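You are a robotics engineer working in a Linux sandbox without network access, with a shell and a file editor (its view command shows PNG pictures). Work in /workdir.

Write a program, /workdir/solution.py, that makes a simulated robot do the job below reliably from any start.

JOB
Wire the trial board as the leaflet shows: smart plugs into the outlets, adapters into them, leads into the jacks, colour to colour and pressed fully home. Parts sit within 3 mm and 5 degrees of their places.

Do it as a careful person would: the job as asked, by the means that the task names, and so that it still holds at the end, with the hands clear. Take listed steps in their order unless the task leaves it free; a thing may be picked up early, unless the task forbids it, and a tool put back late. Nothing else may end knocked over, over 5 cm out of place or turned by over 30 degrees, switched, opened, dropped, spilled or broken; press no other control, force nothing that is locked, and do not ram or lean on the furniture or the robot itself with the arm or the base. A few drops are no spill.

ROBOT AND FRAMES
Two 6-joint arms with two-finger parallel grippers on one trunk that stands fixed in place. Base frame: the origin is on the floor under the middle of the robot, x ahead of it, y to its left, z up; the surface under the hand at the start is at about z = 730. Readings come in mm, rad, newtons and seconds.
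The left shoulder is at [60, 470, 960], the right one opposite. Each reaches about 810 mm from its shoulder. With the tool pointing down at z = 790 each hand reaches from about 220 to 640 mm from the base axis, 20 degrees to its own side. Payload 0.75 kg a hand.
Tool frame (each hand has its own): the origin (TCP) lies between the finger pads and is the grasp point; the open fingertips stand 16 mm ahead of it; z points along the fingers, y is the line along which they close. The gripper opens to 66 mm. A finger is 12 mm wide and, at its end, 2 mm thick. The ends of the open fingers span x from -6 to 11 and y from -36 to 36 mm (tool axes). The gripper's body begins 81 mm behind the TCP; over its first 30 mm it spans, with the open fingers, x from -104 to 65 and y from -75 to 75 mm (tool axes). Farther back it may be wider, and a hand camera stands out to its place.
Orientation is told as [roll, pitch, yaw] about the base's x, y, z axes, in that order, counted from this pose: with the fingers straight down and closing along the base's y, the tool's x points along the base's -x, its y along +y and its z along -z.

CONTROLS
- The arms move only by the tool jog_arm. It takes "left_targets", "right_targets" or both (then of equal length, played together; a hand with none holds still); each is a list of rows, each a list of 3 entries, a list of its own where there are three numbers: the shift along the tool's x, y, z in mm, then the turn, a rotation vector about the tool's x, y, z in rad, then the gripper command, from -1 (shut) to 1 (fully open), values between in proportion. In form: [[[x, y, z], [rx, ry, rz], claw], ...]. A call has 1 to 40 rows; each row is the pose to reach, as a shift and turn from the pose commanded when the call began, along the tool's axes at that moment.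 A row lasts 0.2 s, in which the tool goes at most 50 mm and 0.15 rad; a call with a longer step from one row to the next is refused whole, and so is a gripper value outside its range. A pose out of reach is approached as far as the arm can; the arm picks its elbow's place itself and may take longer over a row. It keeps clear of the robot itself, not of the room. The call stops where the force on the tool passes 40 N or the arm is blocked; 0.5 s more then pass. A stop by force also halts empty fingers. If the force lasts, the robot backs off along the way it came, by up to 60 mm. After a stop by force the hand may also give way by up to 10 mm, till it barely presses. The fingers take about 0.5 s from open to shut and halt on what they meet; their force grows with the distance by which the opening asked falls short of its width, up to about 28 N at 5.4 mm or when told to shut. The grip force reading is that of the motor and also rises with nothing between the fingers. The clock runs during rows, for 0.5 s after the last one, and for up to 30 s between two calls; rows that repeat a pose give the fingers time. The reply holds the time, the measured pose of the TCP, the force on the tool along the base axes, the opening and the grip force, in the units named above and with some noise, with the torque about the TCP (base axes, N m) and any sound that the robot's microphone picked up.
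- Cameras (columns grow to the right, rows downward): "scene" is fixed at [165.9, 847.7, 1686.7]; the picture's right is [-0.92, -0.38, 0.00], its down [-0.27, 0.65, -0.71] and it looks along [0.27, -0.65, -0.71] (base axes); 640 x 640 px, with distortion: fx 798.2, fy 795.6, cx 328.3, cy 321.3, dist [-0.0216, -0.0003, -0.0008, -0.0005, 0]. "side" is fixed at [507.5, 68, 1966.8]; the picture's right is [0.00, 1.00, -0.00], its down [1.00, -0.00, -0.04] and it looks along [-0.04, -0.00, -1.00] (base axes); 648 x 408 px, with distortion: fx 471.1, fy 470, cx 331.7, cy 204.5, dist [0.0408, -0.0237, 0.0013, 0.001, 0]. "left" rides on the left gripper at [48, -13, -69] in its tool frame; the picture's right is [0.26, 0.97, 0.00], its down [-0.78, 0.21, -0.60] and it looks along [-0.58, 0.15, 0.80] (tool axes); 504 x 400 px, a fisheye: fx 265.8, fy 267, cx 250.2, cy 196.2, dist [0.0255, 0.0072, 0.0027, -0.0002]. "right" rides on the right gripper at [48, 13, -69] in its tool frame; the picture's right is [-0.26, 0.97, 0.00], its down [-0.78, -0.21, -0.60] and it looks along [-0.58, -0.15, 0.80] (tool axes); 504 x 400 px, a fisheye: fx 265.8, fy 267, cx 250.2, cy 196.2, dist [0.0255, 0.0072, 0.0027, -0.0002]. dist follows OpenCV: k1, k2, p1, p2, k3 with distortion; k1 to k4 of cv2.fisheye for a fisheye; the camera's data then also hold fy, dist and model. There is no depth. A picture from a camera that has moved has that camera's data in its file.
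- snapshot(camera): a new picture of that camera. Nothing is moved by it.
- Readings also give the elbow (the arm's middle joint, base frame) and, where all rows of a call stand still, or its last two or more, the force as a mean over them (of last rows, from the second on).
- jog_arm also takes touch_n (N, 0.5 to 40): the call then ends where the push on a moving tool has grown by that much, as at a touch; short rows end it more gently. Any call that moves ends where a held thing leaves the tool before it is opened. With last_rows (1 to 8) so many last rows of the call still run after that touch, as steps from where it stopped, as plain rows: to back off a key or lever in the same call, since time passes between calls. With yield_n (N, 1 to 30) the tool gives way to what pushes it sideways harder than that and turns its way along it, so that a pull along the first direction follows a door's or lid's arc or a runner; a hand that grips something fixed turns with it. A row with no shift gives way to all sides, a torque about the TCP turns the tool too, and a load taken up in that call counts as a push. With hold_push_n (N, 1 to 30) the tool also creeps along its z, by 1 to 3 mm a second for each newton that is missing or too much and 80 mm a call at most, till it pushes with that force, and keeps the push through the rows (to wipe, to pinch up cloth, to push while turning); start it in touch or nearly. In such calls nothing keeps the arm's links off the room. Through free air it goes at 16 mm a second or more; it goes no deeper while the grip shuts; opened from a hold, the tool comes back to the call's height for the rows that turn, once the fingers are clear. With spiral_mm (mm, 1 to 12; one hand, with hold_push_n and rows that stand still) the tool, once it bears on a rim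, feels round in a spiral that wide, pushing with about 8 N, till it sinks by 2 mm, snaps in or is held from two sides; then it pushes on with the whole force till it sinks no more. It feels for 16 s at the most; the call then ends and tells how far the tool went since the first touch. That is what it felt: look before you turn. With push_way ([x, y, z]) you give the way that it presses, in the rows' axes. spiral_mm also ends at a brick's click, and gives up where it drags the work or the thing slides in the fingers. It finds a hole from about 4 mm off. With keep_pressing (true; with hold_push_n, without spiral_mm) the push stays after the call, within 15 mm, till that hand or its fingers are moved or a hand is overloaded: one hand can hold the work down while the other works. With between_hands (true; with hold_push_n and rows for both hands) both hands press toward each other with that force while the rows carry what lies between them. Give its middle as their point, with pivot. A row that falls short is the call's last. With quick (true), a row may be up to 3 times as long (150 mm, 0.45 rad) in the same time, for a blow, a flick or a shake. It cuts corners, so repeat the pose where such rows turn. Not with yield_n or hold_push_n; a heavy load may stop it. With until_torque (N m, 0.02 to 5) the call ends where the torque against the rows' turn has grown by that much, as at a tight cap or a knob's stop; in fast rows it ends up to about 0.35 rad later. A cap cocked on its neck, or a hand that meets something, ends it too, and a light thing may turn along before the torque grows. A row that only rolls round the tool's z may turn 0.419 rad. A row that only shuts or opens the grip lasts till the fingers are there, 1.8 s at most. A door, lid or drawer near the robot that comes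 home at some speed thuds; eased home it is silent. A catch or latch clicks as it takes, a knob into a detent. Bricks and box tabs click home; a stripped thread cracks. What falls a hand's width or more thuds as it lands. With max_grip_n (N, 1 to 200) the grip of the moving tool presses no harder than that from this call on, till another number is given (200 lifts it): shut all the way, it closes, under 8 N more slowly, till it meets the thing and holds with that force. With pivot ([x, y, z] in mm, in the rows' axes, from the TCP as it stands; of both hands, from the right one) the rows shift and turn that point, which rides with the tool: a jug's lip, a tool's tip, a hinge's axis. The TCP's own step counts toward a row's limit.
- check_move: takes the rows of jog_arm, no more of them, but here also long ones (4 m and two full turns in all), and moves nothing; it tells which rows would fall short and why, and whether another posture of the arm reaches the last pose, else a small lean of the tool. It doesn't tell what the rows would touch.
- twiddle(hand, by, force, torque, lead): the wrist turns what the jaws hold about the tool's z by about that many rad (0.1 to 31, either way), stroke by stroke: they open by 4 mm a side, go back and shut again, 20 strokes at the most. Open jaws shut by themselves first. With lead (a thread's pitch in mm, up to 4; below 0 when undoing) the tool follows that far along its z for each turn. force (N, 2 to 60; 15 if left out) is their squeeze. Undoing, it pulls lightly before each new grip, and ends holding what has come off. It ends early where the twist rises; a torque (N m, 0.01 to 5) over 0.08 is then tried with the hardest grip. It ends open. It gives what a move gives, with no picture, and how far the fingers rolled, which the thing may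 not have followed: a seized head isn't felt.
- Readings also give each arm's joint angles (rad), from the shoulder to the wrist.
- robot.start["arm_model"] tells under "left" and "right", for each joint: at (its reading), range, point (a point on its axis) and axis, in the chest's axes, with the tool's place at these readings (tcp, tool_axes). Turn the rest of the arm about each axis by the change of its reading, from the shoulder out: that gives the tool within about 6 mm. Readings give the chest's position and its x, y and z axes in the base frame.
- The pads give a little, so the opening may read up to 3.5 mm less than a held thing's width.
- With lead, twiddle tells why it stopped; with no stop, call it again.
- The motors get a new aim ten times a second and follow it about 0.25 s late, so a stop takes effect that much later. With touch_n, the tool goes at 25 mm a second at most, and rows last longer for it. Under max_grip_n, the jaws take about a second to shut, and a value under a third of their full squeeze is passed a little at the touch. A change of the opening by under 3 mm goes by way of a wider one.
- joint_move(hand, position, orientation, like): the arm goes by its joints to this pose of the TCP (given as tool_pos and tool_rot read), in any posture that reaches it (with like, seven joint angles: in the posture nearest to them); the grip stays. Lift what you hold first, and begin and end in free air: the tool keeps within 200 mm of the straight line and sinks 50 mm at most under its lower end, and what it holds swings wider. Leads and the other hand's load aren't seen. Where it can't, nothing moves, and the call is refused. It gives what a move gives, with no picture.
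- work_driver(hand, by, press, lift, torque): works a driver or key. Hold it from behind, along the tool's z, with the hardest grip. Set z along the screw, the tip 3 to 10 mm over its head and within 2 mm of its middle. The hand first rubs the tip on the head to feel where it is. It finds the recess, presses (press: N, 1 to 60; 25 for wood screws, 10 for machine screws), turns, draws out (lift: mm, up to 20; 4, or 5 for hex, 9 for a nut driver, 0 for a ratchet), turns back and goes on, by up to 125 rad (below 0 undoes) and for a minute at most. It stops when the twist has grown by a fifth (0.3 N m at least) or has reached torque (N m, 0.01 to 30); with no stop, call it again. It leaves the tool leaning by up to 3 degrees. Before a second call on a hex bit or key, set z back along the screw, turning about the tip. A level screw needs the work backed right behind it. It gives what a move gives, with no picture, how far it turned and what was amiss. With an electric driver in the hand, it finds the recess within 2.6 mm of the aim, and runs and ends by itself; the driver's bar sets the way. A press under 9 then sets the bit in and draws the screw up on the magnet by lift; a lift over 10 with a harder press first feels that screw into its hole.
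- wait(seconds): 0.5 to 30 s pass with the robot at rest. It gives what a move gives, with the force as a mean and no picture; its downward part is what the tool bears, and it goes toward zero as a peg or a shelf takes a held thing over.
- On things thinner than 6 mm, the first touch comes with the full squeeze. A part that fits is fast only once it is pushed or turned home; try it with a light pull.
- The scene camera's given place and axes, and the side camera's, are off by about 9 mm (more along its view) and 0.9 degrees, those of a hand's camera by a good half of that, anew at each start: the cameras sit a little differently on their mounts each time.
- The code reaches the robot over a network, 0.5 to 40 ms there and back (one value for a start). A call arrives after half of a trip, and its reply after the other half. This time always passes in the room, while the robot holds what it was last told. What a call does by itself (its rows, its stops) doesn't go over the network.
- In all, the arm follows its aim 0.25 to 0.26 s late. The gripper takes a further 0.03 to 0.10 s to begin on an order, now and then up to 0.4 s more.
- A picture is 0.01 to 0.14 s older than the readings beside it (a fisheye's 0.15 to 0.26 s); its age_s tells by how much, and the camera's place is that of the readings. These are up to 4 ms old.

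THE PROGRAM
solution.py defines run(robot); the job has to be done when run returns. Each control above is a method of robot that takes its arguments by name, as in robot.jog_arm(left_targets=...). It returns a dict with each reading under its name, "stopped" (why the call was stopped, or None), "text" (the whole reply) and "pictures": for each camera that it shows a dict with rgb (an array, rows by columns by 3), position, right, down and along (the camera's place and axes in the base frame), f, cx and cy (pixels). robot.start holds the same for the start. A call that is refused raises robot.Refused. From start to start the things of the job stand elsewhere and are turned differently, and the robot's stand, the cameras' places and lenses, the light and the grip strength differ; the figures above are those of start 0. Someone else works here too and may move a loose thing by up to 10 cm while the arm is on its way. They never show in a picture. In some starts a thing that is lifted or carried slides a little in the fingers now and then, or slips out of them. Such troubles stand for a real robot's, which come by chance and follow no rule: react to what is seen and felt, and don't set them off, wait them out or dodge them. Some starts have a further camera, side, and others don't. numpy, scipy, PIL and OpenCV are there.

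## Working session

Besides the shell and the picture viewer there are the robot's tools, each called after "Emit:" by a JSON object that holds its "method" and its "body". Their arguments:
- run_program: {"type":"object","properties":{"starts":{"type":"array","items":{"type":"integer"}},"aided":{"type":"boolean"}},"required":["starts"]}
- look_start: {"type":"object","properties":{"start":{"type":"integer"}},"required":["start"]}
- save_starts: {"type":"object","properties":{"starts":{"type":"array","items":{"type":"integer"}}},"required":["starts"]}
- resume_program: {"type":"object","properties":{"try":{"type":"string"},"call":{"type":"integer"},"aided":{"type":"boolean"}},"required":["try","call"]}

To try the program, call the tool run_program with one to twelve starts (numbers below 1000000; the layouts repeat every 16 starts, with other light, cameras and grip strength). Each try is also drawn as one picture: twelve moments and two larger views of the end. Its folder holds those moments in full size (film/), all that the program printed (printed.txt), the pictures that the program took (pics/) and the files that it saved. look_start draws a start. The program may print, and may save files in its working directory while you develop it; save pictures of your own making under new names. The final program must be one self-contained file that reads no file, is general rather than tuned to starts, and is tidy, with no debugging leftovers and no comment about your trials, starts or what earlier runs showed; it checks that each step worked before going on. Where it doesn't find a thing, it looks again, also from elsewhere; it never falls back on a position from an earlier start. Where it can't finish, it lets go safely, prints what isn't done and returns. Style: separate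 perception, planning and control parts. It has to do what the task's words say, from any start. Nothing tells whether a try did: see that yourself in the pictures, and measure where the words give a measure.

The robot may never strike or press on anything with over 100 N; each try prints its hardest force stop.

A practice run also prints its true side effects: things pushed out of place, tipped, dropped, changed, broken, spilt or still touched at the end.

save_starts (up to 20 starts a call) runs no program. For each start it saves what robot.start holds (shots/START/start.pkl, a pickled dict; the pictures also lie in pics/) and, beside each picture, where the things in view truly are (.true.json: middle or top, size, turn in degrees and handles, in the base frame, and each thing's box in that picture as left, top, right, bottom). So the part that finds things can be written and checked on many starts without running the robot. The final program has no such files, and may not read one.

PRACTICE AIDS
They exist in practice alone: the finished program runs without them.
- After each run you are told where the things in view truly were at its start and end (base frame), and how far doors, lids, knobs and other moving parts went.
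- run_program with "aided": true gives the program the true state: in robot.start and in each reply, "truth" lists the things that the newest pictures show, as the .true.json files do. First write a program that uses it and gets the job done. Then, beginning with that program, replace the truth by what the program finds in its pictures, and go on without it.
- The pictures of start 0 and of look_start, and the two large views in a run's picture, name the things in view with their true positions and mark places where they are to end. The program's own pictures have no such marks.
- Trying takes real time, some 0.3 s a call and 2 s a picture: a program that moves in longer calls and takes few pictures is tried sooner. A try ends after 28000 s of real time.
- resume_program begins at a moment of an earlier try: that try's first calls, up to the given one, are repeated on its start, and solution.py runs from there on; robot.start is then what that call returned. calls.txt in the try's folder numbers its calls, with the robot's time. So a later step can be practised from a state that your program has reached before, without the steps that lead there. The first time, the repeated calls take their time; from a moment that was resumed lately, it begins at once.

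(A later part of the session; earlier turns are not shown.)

```bash
cd /workdir; cat src/a_geometry.py src/b_shapes.py src/c_models.py
```

```text
from functools import lru_cache

import numpy as np
import cv2
from scipy.spatial import ConvexHull
from scipy.spatial.transform import Rotation

# =============================================================================
# Geometry (mm, rad; poses are 4x4 matrices)
# =============================================================================

DEG = np.pi / 180
EX, EY, EZ = np.eye(3)
TOOL_DOWN = np.diag([-1.0, 1.0, -1.0])


def pose(rot=None, pos=(0, 0, 0)):
    T = np.eye(4)
    if rot is not None:
        T[:3, :3] = rot
    T[:3, 3] = pos
    return T


def shift(x=0.0, y=0.0, z=0.0):
    return pose(None, (x, y, z))


def rot_exp(vector):
    return cv2.Rodrigues(np.asarray(vector, float))[0]


def rot_log(rot):
    return Rotation.from_matrix(rot).as_rotvec()


def turn(axis, angle):
    return pose(rot_exp(axis * angle))


def inv(T):
    """Inverse of a pose, or of each of many."""
    out = np.array(T, float)
    out[..., :3, :3] = np.swapaxes(T[..., :3, :3], -1, -2)
    out[..., :3, 3] = -(out[..., :3, :3] @ T[..., :3, 3:])[..., 0]
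    return out


def apply(T, points):
    return np.asarray(points, float) @ T[:3, :3].T + T[:3, 3]


def moved_by(poses, step):
    """The poses shifted by a step along the base axes."""
    out = np.array(poses)
    out[..., :3, 3] += step
    return out


def twist_pose(twist):
    """Pose from [shift, rotation vector]."""
    return pose(rot_exp(twist[3:]), twist[:3])


def pose_twist(T):
    return np.r_[T[:3, 3], rot_log(T[:3, :3])]


def heading(T):
    return np.arctan2(T[..., 1, 0], T[..., 0, 0])


def wrap(angle):
    return (angle + np.pi) % (2 * np.pi) - np.pi


def norm(v):
    return np.linalg.norm(v, axis=-1)


def dot(a, b):
    return (a * b).sum(-1)


def unit(v):
    return v / np.maximum(norm(v), 1e-12)[..., None]


def blend(A, B, share):
    """Pose that lies the given share of the way from A to B."""
    return A @ twist_pose(share * pose_twist(inv(A) @ B))


def separation(A, B):
    """Distance and angle between two poses."""
    twist = pose_twist(inv(A) @ B)
    return norm(twist[:3]), norm(twist[3:])


class Lens:
    """Maps points in a camera's own axes to pixels and back."""

    def __init__(self, picture):
        self.focal = np.array([picture["f"], picture.get("fy", picture["f"])], float)
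        self.centre = np.array([picture["cx"], picture["cy"]], float)
        self.dist = np.asarray(picture.get("dist", np.zeros(5)), float)
        self.fisheye = picture.get("model") == "fisheye"
        self.height, self.width = picture["rgb"].shape[:2]

    def project(self, points):
        x, y, z = points[..., 0], points[..., 1], points[..., 2]
        k = self.dist
        if self.fisheye:
            r = np.maximum(np.hypot(x, y), 1e-9)
            angle = np.arctan2(r, z)
            a2 = np.minimum(angle * angle, 2.5)
            gain = angle * (1 + a2 * (k[0] + a2 * (k[1] + a2 * (k[2] + a2 * k[3])))) / r
            u, v = x * gain, y * gain
        else:
            z = np.maximum(z, 1e-3)
            x, y = x / z, y / z
            r2 = np.minimum(x * x + y * y, 1.5)
            gain = 1 + r2 * (k[0] + r2 * (k[1] + r2 * k[4]))
            u = x * gain + 2 * k[2] * x * y + k[3] * (r2 + 2 * x * x)
            v = y * gain + 2 * k[3] * x * y + k[2] * (r2 + 2 * y * y)
        return np.stack([u, v], -1) * self.focal + self.centre

    def rays(self, pixels):
        goal = (np.asarray(pixels, float) - self.centre) / self.focal
        guess = goal.copy()
        for _ in range(8):
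            r = np.maximum(norm(guess), 1e-9)[..., None]
            if self.fisheye:
                ray = np.concatenate([guess / r * np.sin(r), np.cos(r)], -1)
            else:
                ray = np.concatenate([guess, np.ones_like(r)], -1)
            guess = guess + goal - (self.project(ray) - self.centre) / self.focal
        return unit(ray)

    def coarse_rays(self):
        """Rays through every fourth pixel."""
        u, v = np.meshgrid(np.arange(1.5, self.width, 4), np.arange(1.5, self.height, 4))
        return self.rays(np.stack([u, v], -1))

    def contains(self, pixels, margin=0):
        u, v = pixels[..., 0], pixels[..., 1]
        return (u >= margin) & (u <= self.width - 1 - margin) & (v >= margin) & (v <= self.height - 1 - margin)


def told_camera_pose(picture):
    axes = np.column_stack([picture["right"], picture["down"], picture["along"]])
    return pose(Rotation.from_matrix(axes).as_matrix(), picture["position"])


def read_tool_pose(reply, hand):
    rot = Rotation.from_euler("xyz", reply[hand + "_tool_rot"]).as_matrix()
    return pose(rot @ TOOL_DOWN, reply[hand + "_tool_pos"])


class Trouble(Exception):
    """A step did not work out; the caller decides whether to try again."""


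class Blocked(Trouble):
    """The robot stopped a move."""


class DeadEnd(Trouble):
    """All the usual ways of doing a step were tried in vain."""


# =============================================================================
# Shapes: every thing is a set of convex solids with a material each
# =============================================================================

COLOURS = ("blue", "red", "green")

# Colour of a face that is turned upward, as a multiple of the table's grey.
LOOKS = {
    "table": (0.88, 0.88, 0.88), "white": (1.39, 1.37, 1.33), "grey": (1.1, 1.1, 1.12),
    "slate": (0.5, 0.5, 0.52), "black": (0.26, 0.25, 0.25), "hole": (0.25, 0.25, 0.25),
    "finger": (0.3, 0.3, 0.3), "metal": (0.9, 0.9, 0.9), "wood": (1.16, 1.01, 0.8),
    "brown": (0.55, 0.43, 0.34), "red": (1.1, 0.33, 0.3), "green": (0.42, 0.78, 0.42),
    "blue": (0.38, 0.56, 0.96), "button": (1.05, 1.08, 1.12),
}
MATERIALS = list(LOOKS)
LOOK_TABLE = np.array([LOOKS[m] for m in MATERIALS])
# Materials that can be told from the table by a single pixel.
TELLING = COLOURS + ("white", "black", "hole", "wood", "brown")


class Solid:
    """Convex hull of some corners; 'lines' are the edges worth matching in a picture."""

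    def __init__(self, corners, material, lines=(), decal=False):
        self.corners = np.asarray(corners, float)
        self.material = MATERIALS.index(material)
        self.lines = list(lines)
        self.decal = decal
        planes = ConvexHull(self.corners).equations
        self.planes = planes[np.sort(np.unique(np.round(planes, 4) + 0.0, axis=0, return_index=True)[1])]

    def placed(self, T):
        return Solid(apply(T, self.corners), MATERIALS[self.material], [apply(T, np.array(line)) for line in self.lines], self.decal)


def loft(first, second, material, rims=(0, 1), sides=True, decal=False):
    """Solid between two outlines of equally many points."""
    lines = list(zip(first, second)) if sides else []
    for rim in rims:
        outline = (first, second)[rim]
        lines += list(zip(outline, np.roll(outline, 1, 0)))
    return Solid(np.r_[first, second], material, lines, decal)


def rectangle(xs, ys, z, radius=0.0):
    points = []
    for k, (x, y) in enumerate(((xs[1] - radius, ys[1] - radius), (xs[0] + radius, ys[1] - radius),
                                (xs[0] + radius, ys[0] + radius), (xs[1] - radius, ys[0] + radius))):
        for angle in (k + np.linspace(0, 1, 4 if radius else 1)) * np.pi / 2:
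            points.append((x + radius * np.cos(angle), y + radius * np.sin(angle), z))
    return np.array(points)


def circle(x, y, z, radius, count=10):
    """Outline of a circle that stands square to the x axis."""
    angles = np.arange(count) * 2 * np.pi / count
    return np.column_stack([np.full(count, x), y + radius * np.cos(angles), z + radius * np.sin(angles)])


def span(middle, half):
    return middle - half, middle + half


def block(xs, ys, zs, material, radius=0.0, rims=(0, 1), sides=True):
    return loft(rectangle(xs, ys, zs[0], radius), rectangle(xs, ys, zs[1], radius), material, rims, sides)


def decal(xs, ys, z, material, radius=0.0):
    return loft(rectangle(xs, ys, z - 0.1, radius), rectangle(xs, ys, z + 0.05, radius), material, (1,), False, True)


class Shape:
    """A rigid thing: casts rays and offers sample points along its edges."""

    def __init__(self, solids, spacing=2.0):
        self.solids = solids
        self.planes = np.concatenate([s.planes for s in solids]).astype(np.float32)
        counts = [len(s.planes) for s in solids]
        self.first_plane = np.r_[0, np.cumsum(counts)[:-1]]
        self.plane_owner = np.repeat(np.arange(len(solids)), counts)
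        self.materials = np.array([s.material for s in solids])
        self.corners = np.concatenate([s.corners for s in solids])
        self.low, self.high = self.corners.min(0), self.corners.max(0)
        self.middle = (self.low + self.high) / 2
        self.radius = norm(self.corners - self.middle).max()
        points, steps, owners = [np.zeros((0, 3))], [np.zeros((0, 3))], []
        for index, solid in enumerate(solids):
            for start, end in solid.lines:
                start, end = np.asarray(start, float), np.asarray(end, float)
                count = max(1, int(round(norm(end - start) / spacing)))
                points.append(start + (np.arange(count)[:, None] + 0.5) / count * (end - start))
                steps.append(np.tile((end - start) / count, (count, 1)))
                owners += [index] * count
        self.edge_points, self.edge_steps = np.concatenate(points), np.concatenate(steps)
        self.edge_owner = np.array(owners, int)
        self._skin = None

    def skin(self):
        """Sample points on the outer faces: places, normals, areas and materials."""
        if self._skin is None:
            random = np.random.default_rng(1)
            parts = []
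            for solid in self.solids:
                if MATERIALS[solid.material] not in TELLING:
                    continue
                hull = ConvexHull(solid.corners)
                triangles = solid.corners[hull.simplices]
                areas = norm(np.cross(triangles[:, 1] - triangles[:, 0], triangles[:, 2] - triangles[:, 0]))
                count = int(np.clip(hull.area ** 0.5 * 1.2, 8, 110))
                chosen = np.searchsorted(np.cumsum(areas) / areas.sum(), (np.arange(count) + 0.5) / count)
                places = (random.dirichlet((1, 1, 1), count)[:, :, None] * triangles[chosen]).sum(1)
                normals = hull.equations[chosen, :3]
                bare = self.clearance(places + 0.02 * normals) > 0
                parts.append((places[bare], normals[bare], np.full(bare.sum(), hull.area / count),
                              np.full(bare.sum(), solid.material)))
            self._skin = [np.concatenate(column) for column in zip(*parts)]
        return self._skin

    def cast(self, origin, rays):
        """For each ray: distance (inf for a miss), the solid that it meets and the normal there."""
        depth = np.full(len(rays), np.inf)
        solid = np.zeros(len(rays), int)
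        normal = np.zeros((len(rays), 3))
        to_middle = self.middle - origin
        near = np.flatnonzero(to_middle @ to_middle - np.maximum(rays @ to_middle, 0) ** 2 < self.radius ** 2)
        if len(near):
            slope = self.planes[:, :3] @ rays[near].T.astype(np.float32)
            slope[np.abs(slope) < 1e-9] = 1e-9
            at = -(self.planes[:, :3] @ origin.astype(np.float32) + self.planes[:, 3])[:, None] / slope
            entries = np.where(slope < 0, at, -np.inf)
            enter = np.maximum.reduceat(entries, self.first_plane)
            leave = np.minimum.reduceat(np.where(slope > 0, at, np.inf), self.first_plane)
            enter[(enter > leave) | (enter <= 0)] = np.inf
            solid[near] = first = enter.argmin(0)
            depth[near] = enter.min(0)
            entries[self.plane_owner[:, None] != first] = -np.inf
            normal[near] = self.planes[entries.argmax(0), :3]
        return depth, solid, normal

    def clearance(self, points):
        """Lower bound of each point's distance from the shape; below zero inside it."""
        heights = self.planes[:, :3] @ points.T.astype(np.float32) + self.planes[:, 3:]
        return np.maximum.reduceat(heights, self.first_plane).min(0)


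# =============================================================================
# Models of the things. Blades point down and barrel tips along +x; a plug's
# origin is where it bears on its socket, and a socket's origin is that point too.
# =============================================================================

TABLE_Z = 730.0
OUTLETS = {colour: shift(0, y, 40.0) for colour, y in zip(("blue", "red", "green"), (-65, 0, 65))}
ADAPTER_SEAT = shift(-0.9, 0, 37.5)  # in the smart plug's axes
JACKS = {colour: shift(-4.75, y, 41.3) for colour, y in zip(("blue", "green", "red"), (-124, -174, -224))}


def slots(x, y, z):
    return [decal(span(x, 4.5), span(y - 6.35, 2.2), z, "hole"), decal(span(x, 5.3), span(y + 6.35, 2.2), z, "hole")]


def board_shape():
    """The board, about the point of the table that lies under its middle outlet."""
    solids = [block((-50, 59.3), (-264.7, 109.5), (0, 11.4), "wood"),
              block(span(0, 35.2), span(0, 96.5), (11.4, 17.9), "slate", 3, rims=(0,)),
              block((7.3, 51.8), (-247.4, -100.7), (11.4, 60.3), "grey", rims=(1,))]
    for colour in COLOURS:
        y = OUTLETS[colour][1, 3]
        solids += [block(span(0, 33.9), span(y, 29.8), (17.9, 39), "white", 2.7, rims=(1,)),
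                   decal((-46.9, -37.3), span(y, 24), 11.4, colour)] + slots(0, y, 39)
        x, y = JACKS[colour][:2, 3]
        solids += [block((x, 7.3), span(y, 15.55), span(41.2, 15.45), colour),
                   loft(circle(x + 0.1, y, 41.3, 4.1), circle(x - 0.05, y, 41.3, 4.1), "hole", (1,), False, True)]
    return Shape(solids, 2.5)


def blades():
    return [block(span(0, 3.2), span(y, 0.75), (-16, 0), "metal", rims=(), sides=False) for y in (-6.35, 6.35)]


def banded_case(xs, half_width, levels, radius, proud, bevel, material, colour):
    """A rounded case with a bevelled top and a coloured band that stands a little proud of it."""
    ys, wider = span(0, half_width), np.array([-1, 1])
    cap = [rectangle(xs, ys, levels[2], radius), rectangle(xs, ys, levels[3] - bevel, radius),
           rectangle(xs - bevel * wider, ys - bevel * wider, levels[3], radius - bevel)]
    lines = list(zip(cap[0], cap[1])) + [line for rim in cap for line in zip(rim, np.roll(rim, 1, 0))]
    return [block(xs, ys, levels[:2], material, radius),
            block(xs + proud * wider, ys + proud * wider, levels[1:3], colour, radius + proud),
            Solid(np.concatenate(cap), material, lines)]


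def smart_plug_solids(colour):
    return (banded_case((-36, 26), 17.95, (0.1, 3.9, 29, 36), 4.7, 0.05, 0.2, "white", colour) + slots(0, 0, 36)
            + [decal((-32.2, -23.9), span(0, 9.05), 36, "button", 2)] + blades())


def adapter_solids(colour):
    return (banded_case((-35.5, 19.8), 15.35, (0.4, 4.65, 25.8, 32), 3.6, 0.2, 1.4, "black", colour)
            + [decal((-29.7, 6.6), span(0, 12), 32, colour),
               loft(circle(-35.7, 0, 19.05, 4), circle(-46.5, 0, 19.05, 1.95), "black", (0,))] + blades())


def barrel_plug_solids(colour):
    sections = [rectangle(span(0, 6.32), span(0, 6.32), x, 1.9)[:, [2, 0, 1]] for x in (-26.75, 0)]
    return [loft(*sections, colour), loft(circle(-26.75, 0, 0, 4.2), circle(-37, 0, 0, 2.35), colour, (1,)),
            loft(circle(0, 0, 0, 2.8), circle(9.5, 0, 0, 2.8), "metal", (1,)),
            loft(circle(-37, 0, 0, 1.45), circle(-42, 0, 0, 1.45), "black", ())]


def box_points(box, counts=(3, 3, 3)):
    return np.stack(np.meshgrid(*map(np.linspace, box[0], box[1], counts)), -1).reshape(-1, 3)


def headed(poses, degrees):
    """Each of the poses turned about the upright by each of the angles."""
    return np.array([turn(EZ, angle * DEG) @ T for T in poses for angle in degrees])


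class Kind:
    """One sort of plug.

    case: its box without prongs; way, prong: direction and length of the push into its socket;
    forces: the pushes (N) with which it is pressed home, one after the other;
    rests: the directions, in its own axes, that point down when it is laid on the table; falls: others that may;
    pinches: closing axes, each with the point that comes to 'pad' in the tool's axes, the best for pushing first;
    holder: the block that it stands in.
    """

    def __init__(self, name, solids, case, way, prong, forces, rests, falls, pinches, pad, holder=None):
        self.name, self.way, self.prong, self.forces, self.pinches = name, way, prong, forces, pinches
        self.rolls = bool(way[0])
        self.shapes = {colour: Shape(solids(colour), 1.5) for colour in COLOURS}
        self.pad = np.array(pad, float)
        self.case = np.array(case, float).T
        self.middle = self.case.mean(0)
        self.bulk = np.array([self.shapes["red"].low, self.shapes["red"].high])
        self.outline = np.r_[box_points(self.case), [prong * way]]
        self.holder = holder and Shape([block(*holder, (-21, 0), "brown", rims=(), sides=False)])
        self.rests, self.falls = ([self.resting(unit(np.array(down, float))) for down in downs] for downs in (rests, falls))
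        self.lying_poses = headed(self.rests + self.falls, range(0, 360, 15))
        self.leaning_poses = headed([self.resting(down) for down in unit(box_points([[-1] * 3, [1] * 3], (4, 4, 4)))], range(0, 360, 20))
        self.usual_poses = headed([shift(-self.middle[0], 0, TABLE_Z + 21)], range(-60, 61, 12)) if holder else self.lying_poses

    def resting(self, down):
        """Pose on the table with the case's middle over the base frame's origin."""
        axis = np.cross(down, -EZ) if abs(down[2]) < 0.999 else EY
        T = turn(unit(axis), np.arccos(-down[2])) @ shift(*-self.middle)
        return shift(z=TABLE_Z - apply(T, self.shapes["red"].corners)[:, 2].min()) @ T

    def righted(self, T):
        """Of the poses that look like this one, the most upright."""
        quarters = range(4 if self.rolls else 1)
        return max((T @ turn(EX, quarter * 90 * DEG) for quarter in quarters), key=lambda T: T[2, 2])

    def levelled(self, T):
        """The pose without its roll, for a plug that may be gripped however it has rolled."""
        return T @ turn(EX, -np.arctan2(T[2, 1], T[2, 2])) if self.rolls else T

    def turned(self, T, axis, degrees):
        """The pose turned about the case's middle by each of the angles."""
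        return [T @ shift(*self.middle) @ turn(axis, angle * DEG) @ shift(*-self.middle) for angle in degrees]

    def rollings(self, T):
        return self.turned(T, EX, (0, 22, -22, 45)) if self.rolls else [T]

    def lookalikes(self, T):
        """Poses that are easily taken for this one."""
        if self.rolls:
            return self.turned(T, EY, (-18, 18)) + self.turned(T, EZ, (180,))
        return (self.turned(T, EX, (90, 180, 270))
                + self.turned(self.turned(T, EZ, (180,))[0], EX, (0, 90, 180, 270)))

    def stable(self, T):
        """Whether it would stay so on the bare table."""
        return max(rest[2, :3] @ T[2, :3] for rest in self.rests + self.falls + [np.eye(4)]) > np.cos(12 * DEG)

    def grounded(self, T):
        """The pose brought right onto the table, if it is nearly there."""
        height = apply(T, self.shapes["red"].corners)[:, 2].min() - TABLE_Z
        return shift(z=-height) @ T if height < 7 else T

    def tip(self, lie):
        """For a pose in the socket's axes: the offset of the prongs' tip across the mouth, and its distance from it."""
        point = apply(lie, self.prong * self.way)
        return point - (point @ self.way) * self.way, -point @ self.way

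    def entered(self, lie):
        miss, distance = self.tip(lie)
        return distance < -2.5 and norm(miss) < 5

    def gap(self, lie):
        """How far it is from being home."""
        return -lie[:3, 3] @ self.way

    def tilt(self, lie):
        return norm(rot_log(self.levelled(lie)[:3, :3]))

    def flush(self, lie):
        """Whether it is home and straight, with no corner of its case left standing off."""
        corners = box_points(self.case, (2, 2, 2))
        widest_gap = ((corners - apply(self.levelled(lie), corners)) @ self.way).max()
        return self.gap(lie) < (2.1 if self.rolls else 1.6) and widest_gap < 2.3 and self.tilt(lie) < 4 * DEG


SMART_PLUG = Kind("smart plug", smart_plug_solids, ((-36, 26), (-18, 18), (0, 36)), -EZ, 16, (13, 19, 23, 24, 24, 25),
                  [(16, 0, -22), (-16, 0, -32)], [EY, -EY, EZ, EX, -EX],
                  [(EY, (4, 0, 18)), (EY, (-4, 0, 18)), (EY, (-20, 0, 20)), (EZ, (-17, 0, 18))], (3, 0, 8), (span(0, 45), span(0, 35)))
ADAPTER = Kind("adapter", adapter_solids, ((-35.7, 20), (-15.5, 15.5), (0, 32)), -EZ, 13.7, (13, 19, 22, 24, 24),
               [(16, 0, -16.5), (-16, 0, -31.5)], [EY, -EY, EZ, EX],
               [(EY, (4, 0, 16)), (EY, (-3, 0, 17)), (EY, (-12, 0, 18)), (EY, (-24, 0, 20)), (EY, (-30, 0, 25)),
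                (EY, (-35, 0, 29)), (EZ, (-17, 0, 16))], (3, 0, 8), (span(0, 30), span(0, 42)))
BARREL_PLUG = Kind("barrel plug", barrel_plug_solids, ((-26.75, 0), span(0, 6.5), span(0, 6.5)), EX, 9.5, (4, 8, 12, 16, 19, 22),
                   [-EZ], [(0, 1, -2), (0, -1, -2)], [(EY, (-15, 0, 2.5))], (3, 0, 12.5))
KINDS = (SMART_PLUG, ADAPTER, BARREL_PLUG)


def finger_solids(side, gap):
    """One finger in the tool's axes: a wedge, its knuckle and its root."""
    def place(points):
        return (np.array(points, float) + (0, gap / 2, 0)) * (1, side, 1)

    tip = place([(8.2, 0, 18), (-0.8, 0, 18), (8.2, 1, 18), (-0.8, 1, 18)])
    heel = place([(19.4, 4.7, -35), (-25.8, 6.2, -49.4), (19.4, 21.7, -35), (-25.8, 24, -49.4)])
    root = place([(x, y, -55) for x in (-24.3, 19.3) for y in (6.6, 24.3)])
    lines = [(tip[0], tip[1]), (tip[1], 0.2 * tip[1] + 0.8 * heel[1]), (tip[2], 0.1 * tip[2] + 0.9 * heel[2])]
    angles = np.arange(12) * np.pi / 6
    knuckle = [place([(19.7 + 9.5 * np.cos(a), y, -46 + 9.5 * np.sin(a)) for a in angles]) for y in (5.5, 24)]
    return [Solid(np.r_[tip, heel, root], "finger", lines), loft(*knuckle, "finger", (), False),
            Solid(place([(x, y, z) for x in (-20.3, 19.3) for y in (6.6, 24.5) for z in (-81, -55)]), "finger")]


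@lru_cache(maxsize=None)
def fingers_shape(gap):
    return Shape(finger_solids(1, gap) + finger_solids(-1, gap), 1.0)


BOARD = board_shape()
BOARD_BOXES = np.array([[(-50, -265, 0), (60, 110, 11.5)], [(-35, -96.5, 0), (35, 96.5, 39)],
                        [(7, -248, 0), (52, -100, 60.5)], [(-5, -240, 25), (8, -108, 57)]])
BEHIND_LEAFLET = np.array([(195, -450), (700, 70)])  # in the board's axes; its drawings would seem to lie there
HANGING_LEAD = np.array([(-110, -12, -75), (-45, 12, 20)])
PLINTH = np.array([(-400, -900, 0), (185, 900, 835)])
```

```bash
cd /workdir; cat src/k_arm.py src/l_hand.py src/f_eyes.py
```

```text
# =============================================================================
# Control: one soft arm, in the angles of its own readings
# =============================================================================

class Arm:
    """Friction makes each joint trail its command by an amount that depends on the way it last went.

    The commands lead by that amount; what is still missing is learnt as a trim.
    """

    ROW_SHIFT, ROW_TURN = 45.0, 0.14
    RUN_UP = np.array([0.004, 0.012, 0.012, 0.006, 0.006, 0.006])
    STIFFNESS = np.array([260.0, 260.0, 210.0, 40.0, 40.0, 20.0])  # N m / rad

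    def __init__(self, robot, hand, linkage):
        self.robot, self.hand, self.linkage = robot, hand, linkage
        self.claw = 1.0
        self.snaps = 0
        self.adrift = True
        self.trim = np.zeros((2, 6))
        self.way = np.ones(6, int)
        self.take(robot.start)
        self.aim = self.angles
        self.command = self.pose

    def take(self, reply):
        hand = self.hand
        self.pose = read_tool_pose(reply, hand)
        self.angles = self.linkage.solve(self.pose)
        self.posture = list(reply[hand + "_joint angles"])
        self.force = np.array(reply[hand + "_force"], float)
        self.gap = reply[hand + "_finger_gap"]
        self.snaps += any("heard" in line and ("snap" in line or "click" in line) for line in reply["text"].splitlines())

    def lead(self, angles, way):
        """Command minus reading of each joint while it goes down (way 0) or up (way 1)."""
        stretch = norm(self.linkage.to_wrist(self.linkage.forward(angles))[:2]) / 500
        usual = np.array([[-0.002, -0.046 * stretch, -0.014, -0.003, -0.002, -0.002],
                          [0.002, -0.006 * stretch, 0.002, 0.001, 0.002, 0.002]])
        return (usual + self.trim)[way, np.arange(6)]

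    def rebase(self):
        """Makes the commanded pose known; the hand has to be in free air."""
        goal = self.linkage.forward(self.angles + self.lead(self.angles, self.way))
        orientation = Rotation.from_matrix(goal[:3, :3] @ TOOL_DOWN).as_euler("xyz")
        try:
            self.take(self.robot.joint_move(hand=self.hand, position=goal[:3, 3].tolist(),
                                            orientation=orientation.tolist(), like=self.posture))
            self.command, self.aim, self.adrift = goal, self.angles, False
        except self.robot.Refused:
            pass

    def send(self, commands):
        """Plays commanded poses; raises Blocked where the robot stops or falls short."""
        rows, last = [], self.command
        for command in commands:
            distance, angle = separation(last, command)
            count = int(max(distance / self.ROW_SHIFT, angle / self.ROW_TURN)) + 1
            rows += [blend(last, command, (i + 1) / count) for i in range(count)]
            last = command
        for first in range(0, len(rows), 40):
            batch = rows[first:first + 40]
            twists = [pose_twist(inv(self.command) @ row) for row in batch]
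            targets = [[t[:3].tolist(), t[3:].tolist(), self.claw] for t in twists]
            try:
                reply = self.robot.jog_arm(**{self.hand + "_targets": targets})
            except self.robot.Refused as refusal:
                self.aim = self.angles
                raise Blocked(str(refusal))
            self.take(reply)
            self.command = batch[-1]
            if reply["stopped"] or "out of reach" in reply["text"]:
                self.command, self.aim, self.adrift = self.pose, self.angles, True
                raise Blocked(reply["stopped"] or "the %s arm fell short" % self.hand)

    def commands(self, path, pace):
        """Commanded poses that take the joints through the path, about 'pace' mm to a row."""
        commands, last = [], self.aim
        for goal in path:
            distance, angle = separation(self.linkage.forward(last), self.linkage.forward(goal))
            count = int(max(distance / pace, max(angle, np.abs(goal - last).max()) / min(0.12, pace / 200))) + 1
            self.way = np.where(np.abs(goal - last) > 0.001, goal > last, self.way).astype(int)
            for angles in np.linspace(last, goal, count + 1)[1:]:
                commands.append(self.linkage.forward(angles + self.lead(angles, self.way)))
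            last = goal
        self.aim = last
        return commands

    def move(self, path, pace=35.0):
        commands = self.commands(path, pace)
        self.send(commands + commands[-1:])

    def home_in(self, before, goal, within, tries=4):
        """Comes to the goal from the side of 'before', again and again, till the reading is right there."""
        run_up = np.where(goal >= before, 1, -1) * np.maximum(np.abs(goal - before), self.RUN_UP)
        for _ in range(tries):
            commands = self.commands([goal - run_up], 15) + self.commands([goal], 5)
            self.send(commands + commands[-1:])
            self.trim[self.way, np.arange(6)] += np.clip(goal - self.angles, -0.02, 0.02)
            self.trim = np.clip(self.trim, -0.04, 0.04)
            distance, angle = separation(self.pose, self.linkage.forward(goal))
            if distance + 40 * angle < within:
                break

    def press(self, way, force):
        """Leads the joints beyond the aim by what it takes to push along this way (base axes) and no other."""
        push, jacobian = self.linkage.forward(self.aim)[:3, :3].T @ way, self.linkage.jacobian(self.aim)
        motion = np.linalg.lstsq(jacobian, np.r_[push, 0, 0, 0], rcond=None)[0]
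        self.way = np.where(np.abs(motion) > 2e-4, motion > 0, self.way).astype(int)
        torques = 1e-3 * force * push @ jacobian[:3]
        command = self.linkage.forward(self.aim + self.lead(self.aim, self.way) + torques / self.STIFFNESS)
        count = int(separation(self.command, command)[0] / 3) + 1
        self.send([blend(self.command, command, min((i + 1) / count, 1)) for i in range(count + 1)])

    def open_to(self, gap):
        """Sets the opening for the moves to come."""
        self.claw = float(np.clip(gap / 33 - 1, -1, 1))

    def grip(self, gap):
        self.open_to(gap)
        self.send([self.command] * 3)


class Hand:
    """An arm with its camera and its load, moved by true poses of the tool."""

    def __init__(self, robot, name, world):
        self.name, self.world = name, world
        self.side = 1 if name == "left" else -1
        self.model = world.calibration.arms[name]
        self.arm = Arm(robot, name, self.model.linkage)
        self.eye = Eye(robot, name, self.model)
        self.load = None
        self.grasp = np.eye(4)
        self.width = 0.0

    @property
    def tool(self):
        return self.model.tool(self.arm.angles)

    @property
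    def aim(self):
        return self.model.tool(self.arm.aim)

    @property
    def gripping(self):
        return abs(self.arm.gap - self.width) < 4.5

    @property
    def askew(self):
        """Whether the fingers hold a plug by its edges."""
        return self.load.kind.rolls and self.arm.gap > self.width - 0.4

    @property
    def overfull(self):
        """Whether the fingers have caught an adapter's lead along with it."""
        return self.load.kind is ADAPTER and self.arm.gap > self.width + 0.05

    @property
    def level_grasp(self):
        return unrolled(self.load.kind, self.grasp)

    def look(self):
        return self.eye.look(self.arm.gap)

    def outline(self):
        """Points on the hand and its load, in the tool's axes."""
        points = hand_points(max(self.arm.gap, 33 * (self.arm.claw + 1)))
        return np.r_[points, apply(inv(self.grasp), self.load.kind.outline)] if self.load else points

    def angles_for(self, tool):
        angles, linkage = self.model.angles(tool), self.model.linkage
        if linkage.spare_reach(tool) < 1.5 or (angles < linkage.limits[0]).any() or (angles > linkage.limits[1]).any():
            raise Trouble("a pose is out of the %s arm's reach" % self.name)
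        return angles

    def travel(self, tool, pace=35.0):
        """Goes to a pose by a path that keeps clear of all that is known."""
        path = [self.angles_for(tool)]
        if self.world.board is not None:
            path = route(self.model, Obstacles(self.world, leads=True), self.outline(), self.arm.aim, path[0])
        self.arm.move(path, pace)
        if self.arm.adrift:
            self.arm.rebase()

    def glide(self, tool, pace=8.0):
        """Goes to a pose on a straight line."""
        start = self.aim
        count = int(separation(start, tool)[0] / 20) + 1
        self.arm.move([self.angles_for(blend(start, tool, (i + 1) / count)) for i in range(count)], pace)

    def slide(self, step, pace=8.0):
        """Goes on from its aim by a step along the base axes."""
        self.glide(moved_by(self.aim, step), pace)

    def home_in(self, before, tool, within, tries):
        self.arm.home_in(self.angles_for(before), self.angles_for(tool), within, tries)

    def press(self, tool, way, force):
        self.arm.aim = self.angles_for(tool)
        self.arm.press(way, force)

    def draw_back(self, distance):
        self.glide(within_reach(self.model.linkage, self.aim @ shift(z=-distance)))

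    def take(self, part, width):
        self.arm.grip(0)
        self.load, self.width, part.held = part, width, True
        self.grasp = squared(part.kind, inv(part.kind.levelled(part.pose)) @ self.tool)

    def let_go(self):
        """Opens the fingers and draws them back."""
        part, self.load = self.load, None
        part.pose, part.held = self.tool @ inv(self.grasp), False
        self.arm.grip(max(self.width, self.arm.gap) + SPARE_OPENING)
        self.draw_back(APPROACH)

    def park(self):
        parked = looking_pose((330, 430 * self.side, 970), 0)
        if separation(self.tool, parked)[0] > 30:
            self.travel(parked, 42.0)


class View:
    """A hand camera's picture, with the poses of the camera and of the fingers that stand in it."""

    def __init__(self, eye, picture, gap):
        self.hand = eye.hand
        self.photo = Photo(picture, eye.glare)
        self.angles = eye.model.linkage.solve(told_camera_pose(picture) @ inv(eye.told_mount))
        self.model, self.mount = eye.model, eye.mount
        self.finger_shape = fingers_shape(int(round(np.clip(gap, 0, 66))))
        self.place()
        self.photo.hide(self.camera, [self.fingers])

    def place(self):
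        """Works the poses out from the arm's model as it is now."""
        self.tool = self.model.tool(self.angles)
        self.camera = self.tool @ self.mount
        self.fingers = (self.finger_shape, self.tool)


class Eye:
    """A hand camera. Its place on the hand is measured from where it sees the open fingers."""

    def __init__(self, robot, hand, model):
        self.robot, self.hand, self.model = robot, hand, model
        self.told_mount = inv(read_tool_pose(robot.start, hand)) @ told_camera_pose(robot.start["pictures"][hand])
        self.mount, self.mount_count = self.told_mount, 0.0
        self.glare, self.glare_weight = USUAL_GLARE, 25.0

    def snapshot(self):
        return self.robot.snapshot(camera=self.hand)["pictures"][self.hand]

    def look(self, gap):
        return View(self, self.snapshot(), gap)

    def measure_mount(self, picture):
        guess = inv(self.told_mount)
        fit = Fit(Photo(picture, self.glare), np.eye(4), [(fingers_shape(66), guess)], 0,
                  carry_spread(spread(5, 0.6), np.eye(4), guess), reaches=(30, 15, 6, 3))
        if fit.quality > 0.6:
            count = fit.count * fit.quality ** 8
            self.mount_count += count
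            self.mount = blend(self.mount, inv(fit.pose), count / self.mount_count)

    def measure_glare(self, fit):
        glare, weight = fit.glare()
        self.glare_weight += weight
        self.glare += (np.clip(glare, -0.2, 1.2) - self.glare) * weight / self.glare_weight
```

```bash
cd /workdir; cat src/g_world.py
```

```text
# =============================================================================
# Perception: the things on the table
# =============================================================================

class Part:
    """One plug: where it was last seen, how well, and how far it has got."""

    def __init__(self, kind, colour):
        self.kind, self.colour = kind, colour
        self.name = "%s %s" % (colour, kind.name)
        self.shape = kind.shapes[colour]
        self.pose = None
        self.merit = self.margin = 0.0
        self.holder = None
        self.held = self.plugged = self.snapped = self.seated = False
        self.located = self.lifted = self.in_the_way = False
        self.lie = np.eye(4)
        self.pushes = 0
        self.stops = []
        self.failed_grasps = []
        self.sight_lines = []
        self.hints = []

    @property
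    def sure(self):
        return self.merit >= (12 if self.kind is BARREL_PLUG else 22)

    @property
    def done(self):
        return self.plugged and self.seated and not self.held and (self.snapped or self.pushes > 1)

    @property
    def standing(self):
        return self.holder is not None and separation(self.holder, self.pose)[0] < 5

    def is_home(self, lie):
        """Flush; or snapped in, no deeper for being pressed again and again, and within what the job allows."""
        near = self.kind.gap(lie) < 2.7 and self.kind.tilt(lie) < 4.5 * DEG
        return self.kind.flush(lie) or (near and self.snapped and self.pushes > 2)

    def lose(self):
        self.plugged = self.snapped = self.seated = self.located = False
        self.merit = self.margin = 0.0
        self.sight_lines, self.hints = [], []

    def socket(self):
        """Its seated pose in the board's axes."""
        if self.kind is BARREL_PLUG:
            return JACKS[self.colour]
        return OUTLETS[self.colour] @ ADAPTER_SEAT if self.kind is ADAPTER else OUTLETS[self.colour]


def flat_doubt(T, sideways, yaw, height=3.0, tilt=2.0):
    """Covariance, in its own axes, of a thing that may have slid and turned on a level face."""
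    return carry_spread(spread((sideways, sideways, height), (tilt, tilt, yaw)), pose(None, T[:3, 3]), T)


class Obstacles:
    """The table and the boxes on it."""

    def __init__(self, world, without=None, leads=False):
        boxes = [(np.eye(4), PLINTH)] + [(world.board, box) for box in BOARD_BOXES]
        for part in world.parts:
            place = world.place_of(part)
            if part.holder is not None:
                boxes.append((part.holder, np.array([part.kind.holder.low, part.kind.holder.high])))
            if part is not without and place is not None:
                boxes.append((place, part.kind.bulk))
                if leads and part.plugged and part.kind is ADAPTER:
                    boxes.append((place, HANGING_LEAD))
        self.boxes = [(inv(T @ shift(*box.mean(0))), (box[1] - box[0]) / 2) for T, box in boxes]

    def clearance(self, poses, points, table=True):
        """For each pose: the least distance of the points that ride with it from any obstacle."""
        places = (points @ np.swapaxes(poses[:, :3, :3], 1, 2) + poses[:, None, :3, 3]).astype(np.float32)
        least = places[..., 2].min(1) - TABLE_Z if table else np.full(len(poses), np.inf)
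        for T, half in self.boxes:
            beyond = np.abs(places @ T[:3, :3].T.astype(np.float32) + T[:3, 3].astype(np.float32)) - half.astype(np.float32)
            least = np.minimum(least, np.maximum(np.maximum(beyond[..., 0], beyond[..., 1]), beyond[..., 2]).min(1))
        return least

    def lower(self, poses, points, way):
        """The poses moved along a way till their points bear on something."""
        poses = poses.copy()
        for _ in range(10):
            poses[:, :3, 3] += (self.clearance(poses, points)[:, None] + 1) * way
        return poses


class World:
    """What is known about the board and the parts, and how a view adds to it."""

    WORKSPACE = np.array([[190, -680], [880, 680]])
    CONVINCED = 1.5  # the most that a pose's margin over its look-alikes counts for

    def __init__(self, start):
        self.calibration = Calibration(start)
        self.parts = [Part(kind, colour) for kind in KINDS for colour in COLOURS]

    @property
    def board(self):
        return self.calibration.board

    def part(self, kind, colour):
        return self.parts[3 * KINDS.index(kind) + COLOURS.index(colour)]

    def undone(self, *kinds):
        return [part for part in self.parts if part.kind in kinds and not part.done]

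    def place_of(self, part):
        return None if part.held else self.board @ part.socket() @ part.lie if part.plugged else part.pose

    def bodies(self, without=(), board=True):
        """Shapes and poses of all that is known to be where it was seen."""
        bodies = [(BOARD, self.board)] if board and self.board is not None else []
        bodies += [(p.shape, self.place_of(p)) for p in self.parts if p not in without and p.merit and not p.held]
        return bodies + [(p.kind.holder, p.holder) for p in self.parts if p.holder is not None and p.merit]

    # ---- things whose place is roughly known ------------------------------------

    def guess_board(self, view):
        grid = np.array([shift(x, y, TABLE_Z) @ turn(EZ, yaw * DEG) for x in range(380, 661, 20)
                         for y in range(-160, 221, 25) for yaw in range(-30, 31, 10)])
        return grid[support(view.photo, view.camera, BOARD, grid)[0].argmax()]

    def fit_board(self, view, plugs=(), extra=(), strained=False):
        """Fits the board, as one piece with these plugs; None where too little of it is seen."""
        shape = Shape(BOARD.solids + [s.placed(p.socket() @ p.lie) for p in plugs for s in p.shape.solids], 2.5) if plugs else BOARD
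        if self.board is None:
            guess = self.guess_board(view)
            doubt = flat_doubt(guess, 15, 5) + carry_spread(self.calibration.tool_doubt(view.hand, view.angles), view.tool, guess)
        else:
            guess, doubt = self.board, 2 * self.calibration.board_doubt(view.hand, view.angles)
        if support(view.photo, view.camera, shape, guess[None])[1][0] < 2500:
            return None
        bodies = [(shape, guess), view.fingers, *extra] + self.bodies(plugs, board=False)
        for slack, least in ((strained * spread(2.5, 1), 0.65), (spread(7, 1.5), 0.78)):
            wide = doubt + carry_spread(slack, view.tool, guess)
            fits = [Fit(view.photo, view.camera, bodies, 0, wide)] if np.trace(wide[:3, :3]) < 60 else []
            if not fits or fits[0].quality < 0.85:
                fits.append(Fit(view.photo, view.camera, bodies, 0, wide, coarse_fit(view.photo, view.camera, shape, guess, wide)))
            fit = max(fits, key=lambda fit: fit.quality)
            if fit.quality > least and fit.count > 40 and fit.surprise < 40:
                return fit
        return None

    def sight_board(self, view, extra=(), strained=False):
        """Fits the board and, unless the arm is under strain, refines the calibration; the parts keep their places by the board."""
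        fit, former = self.fit_board(view, (), extra, strained), self.board
        if fit and not strained:
            self.calibration.add(view.hand, view.angles, view.mount @ fit.view,
                                 np.linalg.inv(fit.information + np.linalg.inv(spread(30, 10))))
            view.place()
            for part in self.parts if former is not None else []:
                part.pose, part.holder = (T if T is None else self.board @ inv(former) @ T for T in (part.pose, part.holder))
        return fit

    def fit_part(self, view, part, guess, doubt, coarse=False, standing=False, reaches=(9, 4, 3)):
        """Fits a part's edges; the fit's support tells whether the colour is right, its merit how telling it is."""
        start = coarse_fit(view.photo, view.camera, part.shape, guess, doubt, 300, 5) if coarse else guess
        others = [view.fingers] + self.bodies([part]) + ([(part.kind.holder, start)] if standing else [])
        fit = Fit(view.photo, view.camera, [(part.shape, guess)] + others, 0, doubt, start, reaches)
        score, size = support(view.photo, view.camera, part.shape, fit.pose[None], part.colour)
        slack = 10 + 0.15 * support(view.photo, view.camera, part.shape, fit.pose[None])[1][0]
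        fit.support = (score[0] + 0.4 * slack) / (size[0] + slack)
        fit.merit = fit.count * (fit.quality - 0.5) * np.clip((fit.support + 0.15) / 0.45, 0, 1)
        fit.rank = fit.merit * fit.quality ** 4 + 1e-3 * fit.quality
        return fit

    def refit(self, view, part, guesses, doubt, standing=False, wary=False, least=0.62):
        """Fits a part near some guesses, looking farther and farther; None where it isn't there."""
        doubt = doubt + (len(guesses) > 1) * spread(0, (10, 0, 0))
        fits = [self.fit_part(view, part, guess, doubt, False, standing) for guess in guesses]
        for scale, enough in ((1, 0.88), (6, 0.72)):
            if max(fit.quality for fit in fits) < enough:
                fits += [self.fit_part(view, part, guess, scale * doubt, True, standing) for guess in guesses]
        best = max(fits, key=lambda fit: fit.rank)
        if wary:
            best = self.weigh_lookalikes(view, part, best, doubt if part.kind.rolls else spread(3, 4))
        plain_to_see = best.support > 0.7 and best.count > 100  # though a sheen may spoil many of its edges
        return best if best.quality > least - 0.1 * plain_to_see and best.merit > 0 and best.count > 12 else None

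    def weigh_lookalikes(self, view, part, fit, doubt):
        """Sums up, view by view, how far a pose is ahead of its look-alikes; gives it up once it is clearly behind."""
        kind = part.kind

        def score(fit):
            return np.log(max(fit.rank, 0.01)) + (not kind.rolls and kind.stable(fit.pose))

        rival = max((self.fit_part(view, part, guess, doubt, not kind.rolls) for guess in kind.lookalikes(fit.pose)), key=score)
        margin = score(fit) - score(rival) + part.margin
        part.margin = 0.0 if kind.rolls else min(abs(margin), self.CONVINCED)
        return fit if margin > -0.22 else rival

    def measure(self, view, part, sideways, yaw):
        """Brings the pose of a lying part up to date."""
        kind, standing = part.kind, part.standing
        guess = part.pose if standing else kind.grounded(part.pose)
        fit = self.refit(view, part, kind.rollings(guess), flat_doubt(guess, sideways, yaw), standing, not (standing or kind.rolls))
        if not fit:
            part.lose()
            raise Trouble("the %s is not where it was" % part.name)
        part.pose, part.merit = kind.righted(fit.pose), max(fit.merit, 30)
        if standing:
            part.margin = self.CONVINCED
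            self.move_holder(part, fit.pose)

    def move_holder(self, part, place):
        """Notes where a part stands; if that is far from where it stood, the whole holder has gone along."""
        if part.holder is not None and separation(part.holder, place)[0] > 12:
            motion = shift(*place[:2, 3]) @ turn(EZ, heading(place) - heading(part.holder)) @ shift(*-part.holder[:2, 3])
            for other in self.parts:
                if other.kind is part.kind and other is not part and other.holder is not None and not (other.standing and other.sure):
                    other.pose = motion @ other.pose if other.standing else other.pose
                    other.holder = motion @ other.holder
        part.holder = place

    def measure_grasp(self, view, part, grasp, rolled, settled):
        """The tool's pose in the axes of the part that it holds; a settled grasp is given up only on good grounds."""
        guess = view.tool @ inv(grasp)
        doubt = carry_spread(spread((3, 1, 3), (1.5, 5, 1.5)), view.tool @ shift(*part.kind.pad), guess)
        fit = self.fit_part(view, part, guess, doubt * (0.01 if part.kind.rolls else 0.1)) if settled else None
        if not fit or fit.quality < 0.85:
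            anew = self.refit(view, part, part.kind.rollings(guess) if rolled else [guess], doubt,
                              wary=part.kind.rolls and not settled, least=0.52)
            fit = anew if anew and (not fit or anew.quality > fit.quality + 0.1) else fit
        if not fit or fit.quality < 0.52 or fit.merit <= 0:
            raise Trouble("the %s is not to be seen in the hand" % part.name)
        return inv(part.kind.righted(fit.pose)) @ view.tool

    def measure_socket(self, view, part, extra=(), strained=False):
        """The socket's pose: from the board, from the plugs that hide it, or else from the calibration."""
        fit = self.sight_board(view, extra, strained)
        if not fit or fit.count < 70:
            fit = self.fit_board(view, [other for other in self.parts if other.done and other is not part], extra, strained) or fit
        return (view.camera @ fit.view if fit else self.board) @ part.socket()

    def lie_in(self, view, part, socket):
        """The pose of a plugged part in its socket, or None where it isn't seen there."""
        doubt = spread(0.7 + 2 * np.abs(part.kind.way), 1.5) + part.kind.rolls * spread(0, (4, 0, 0))
        fit = self.refit(view, part, part.kind.rollings(socket @ part.lie), doubt)
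        lie = inv(socket) @ part.kind.righted(fit.pose) if fit else None
        return lie if fit and part.kind.entered(lie) else None

    def measure_lie(self, view, part):
        lie = self.lie_in(view, part, self.measure_socket(view, part))
        if lie is None:
            part.lose()
            raise Trouble("the %s is not in its socket" % part.name)
        part.lie, part.seated = lie, part.is_home(lie)
        part.pose = self.place_of(part)

    def doubtful(self, view, parts):
        """Those of the plugged parts that a view does not show to be seated."""
        fit = view and self.sight_board(view)
        lies = [self.lie_in(view, part, view.camera @ fit.view @ part.socket()) if fit else None for part in parts]
        return [part for part, lie in zip(parts, lies) if lie is None or not part.is_home(lie)]

    # ---- things whose place is unknown ------------------------------------------

    def on_table(self, points):
        """Whether a part could lie at each of the points."""
        def within(places, box):
            return ((places[..., :2] > box[0]) & (places[..., :2] < box[1])).all(-1)

        return within(points, self.WORKSPACE) & ~within(apply(inv(self.board), points), BEHIND_LEAFLET)

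    def blobs(self, view, colour):
        """Ray and solid angle of each patch of a colour."""
        mask = (view.photo.evidence()[MATERIALS.index(colour)] > 0.2).astype(np.uint8)
        count, labels = cv2.connectedComponents(cv2.dilate(mask, np.ones((7, 7))))
        found = []
        for label in range(1, count):
            pixels = np.argwhere((labels == label) & (mask > 0))[:, ::-1]
            if len(pixels) >= 20:
                ray = view.camera[:3, :3] @ view.photo.lens.rays(pixels.mean(0))
                if ray[2] < -0.3:
                    found.append((ray, len(pixels) / view.photo.lens.focal[0] ** 2))
        return found

    def guesses(self, view, part, poses, ray, size, hover):
        """Moves the poses so that the part's colour comes on a patch; returns the likely ones, best first.

        They keep their heights or, with 'hover', end that far from whatever lies behind the patch.
        """
        points, normals, areas, materials = part.shape.skin()
        own = materials == MATERIALS.index(part.colour)
        shown = np.maximum(-(ray @ poses[:, :3, :3]) @ normals[own].T, 0) * areas[own] + 1e-6
        offset = (poses[:, :3, :3] @ (shown @ points[own] / shown.sum(1)[:, None])[..., None])[..., 0]
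        height = offset[:, 2] + poses[:, 2, 3] if hover is None else np.full(len(poses), TABLE_Z + 130)
        poses = poses.copy()
        poses[:, :3, 3] = view.camera[:3, 3] + ((height - view.camera[2, 3]) / ray[2])[:, None] * ray - offset
        if hover is not None:
            poses = moved_by(Obstacles(self, part).lower(poses, part.kind.outline, ray), -hover * ray)
        share = size * norm(poses[:, :3, 3] + offset - view.camera[:3, 3]) ** 2 / shown.sum(1)
        poses = poses[self.on_table(poses[:, :3, 3]) & (share > 0.25) & (share < 2.5)]
        score = support(view.photo, view.camera, part.shape, poses)[0] if len(poses) else np.zeros(0)
        return poses[np.argsort(-score)[:(score > 0).sum()]]

    def explain(self, view, part, ray, size, anyhow):
        """Fits of a part to a patch, each with whether it stands in its holder."""
        kind = part.kind
        families = [(kind.usual_poses, None, 6 if kind.rolls else 3)]
        if anyhow:
            families += [(kind.lying_poses, 0, 7), (kind.leaning_poses, 0, 5)]
            families += [(kind.leaning_poses, hover, 5) for hover in (18, 36) if kind.rolls]
        finds = []
        for poses, hover, count in families:
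            tried, standing = [], bool(kind.holder) and hover is None
            for guess in self.guesses(view, part, poses, ray, size, hover)[:300]:
                if len(tried) < count and all(separation(guess, other)[1] > (25 if kind.rolls else 40) * DEG for other in tried):
                    tried.append(guess)
                    doubt = flat_doubt(guess, 6, 10, 4, 10 if poses is kind.leaning_poses else 2) + kind.rolls * spread(0, (12, 0, 0))
                    finds.append((self.fit_part(view, part, guess, doubt, True, standing, (5, 3, 3)), part, standing))
            if any(fit.quality > 0.9 and fit.merit > 12 for fit, _, _ in finds):
                break
        return finds

    def find_in_socket(self, view, part):
        """Looks whether a lost part sticks in its socket, if only halfway."""
        kind, socket = part.kind, self.board @ part.socket()
        guess = socket @ shift(*(-0.3 * kind.prong * kind.way))
        if support(view.photo, view.camera, part.shape, guess[None])[1][0] > 300:
            fit = self.refit(view, part, kind.rollings(guess), spread(4, 6), least=0.8)
            if fit and fit.merit > 15 and kind.entered(inv(socket) @ fit.pose):
                part.pose, part.merit, part.plugged = kind.righted(fit.pose), 30.0, True
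                part.lie = inv(socket) @ part.pose

    def note_hint(self, part, view, ray, size):
        """Keeps the places of the largest patches that might be a part."""
        distance = (TABLE_Z + 15 - view.camera[2, 3]) / ray[2]
        point, area = view.camera[:3, 3] + distance * ray, size * distance ** 2
        near = [hint for hint in part.hints if norm(hint[1] - point) < 60]
        if self.on_table(point) and all(area > other for other, _ in near):
            far = [hint for hint in part.hints if norm(hint[1] - point) >= 60]
            part.hints = sorted(far + [(area, point)], key=lambda hint: -hint[0])[:3]

    def search(self, view, parts, anyhow=None):
        """Looks all over a view for these parts and keeps the best finds.

        One of them may lie anyhow; for that one, every patch of its colour is noted as a hint.
        """
        view.photo.hide_colours(view.camera, self.bodies(parts))
        for colour in COLOURS:
            wanted = [part for part in parts if part.colour == colour]
            for ray, size in self.blobs(view, colour) if wanted else []:
                if anyhow in wanted:
                    self.note_hint(anyhow, view, ray, size)
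                finds = [find for part in wanted for find in self.explain(view, part, ray, size, part is anyhow)]
                if finds:
                    fit, part, standing = max(finds, key=lambda find: find[0].merit)
                    whole = view.photo.lens.contains(view.photo.lens.project(apply(fit.view, part.kind.outline))).mean()
                    merit = fit.merit * max(whole, 0.5) ** 3
                    if fit.quality < 0.68 or fit.support < 0.15 or merit < 3 or not self.on_table(fit.pose[:3, 3]):
                        continue
                    part.sight_lines.append((view.camera[:3, 3], unit(apply(fit.pose, part.kind.middle) - view.camera[:3, 3])))
                    if merit > part.merit:
                        part.pose, part.merit = part.kind.righted(fit.pose), merit
                        if standing and not part.lifted:
                            self.move_holder(part, fit.pose)

    def in_the_open(self, part):
        """Whether a part stands in its holder or lies on the bare table, so that one view tells its distance."""
        points = apply(part.pose, part.kind.outline)
        room = Obstacles(self, part).clearance(part.pose[None], part.kind.outline, table=False)[0]
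        return part.plugged or part.standing or (room > 20 and np.sort(points[:, 2])[2] < TABLE_Z + 5)

    def triangulate(self, part):
        """Moves a part to where the lines of sight to it meet."""
        middle = apply(part.pose, part.kind.middle)
        normal, pull = 0.005 * np.eye(3), np.zeros(3)
        for origin, ray in part.sight_lines:
            across = np.eye(3) - np.outer(ray, ray)
            if norm(across @ (origin - middle)) < 35:
                normal, pull = normal + across, pull + across @ (origin - middle)
        part.pose = moved_by(part.pose, np.linalg.solve(normal, pull))
```

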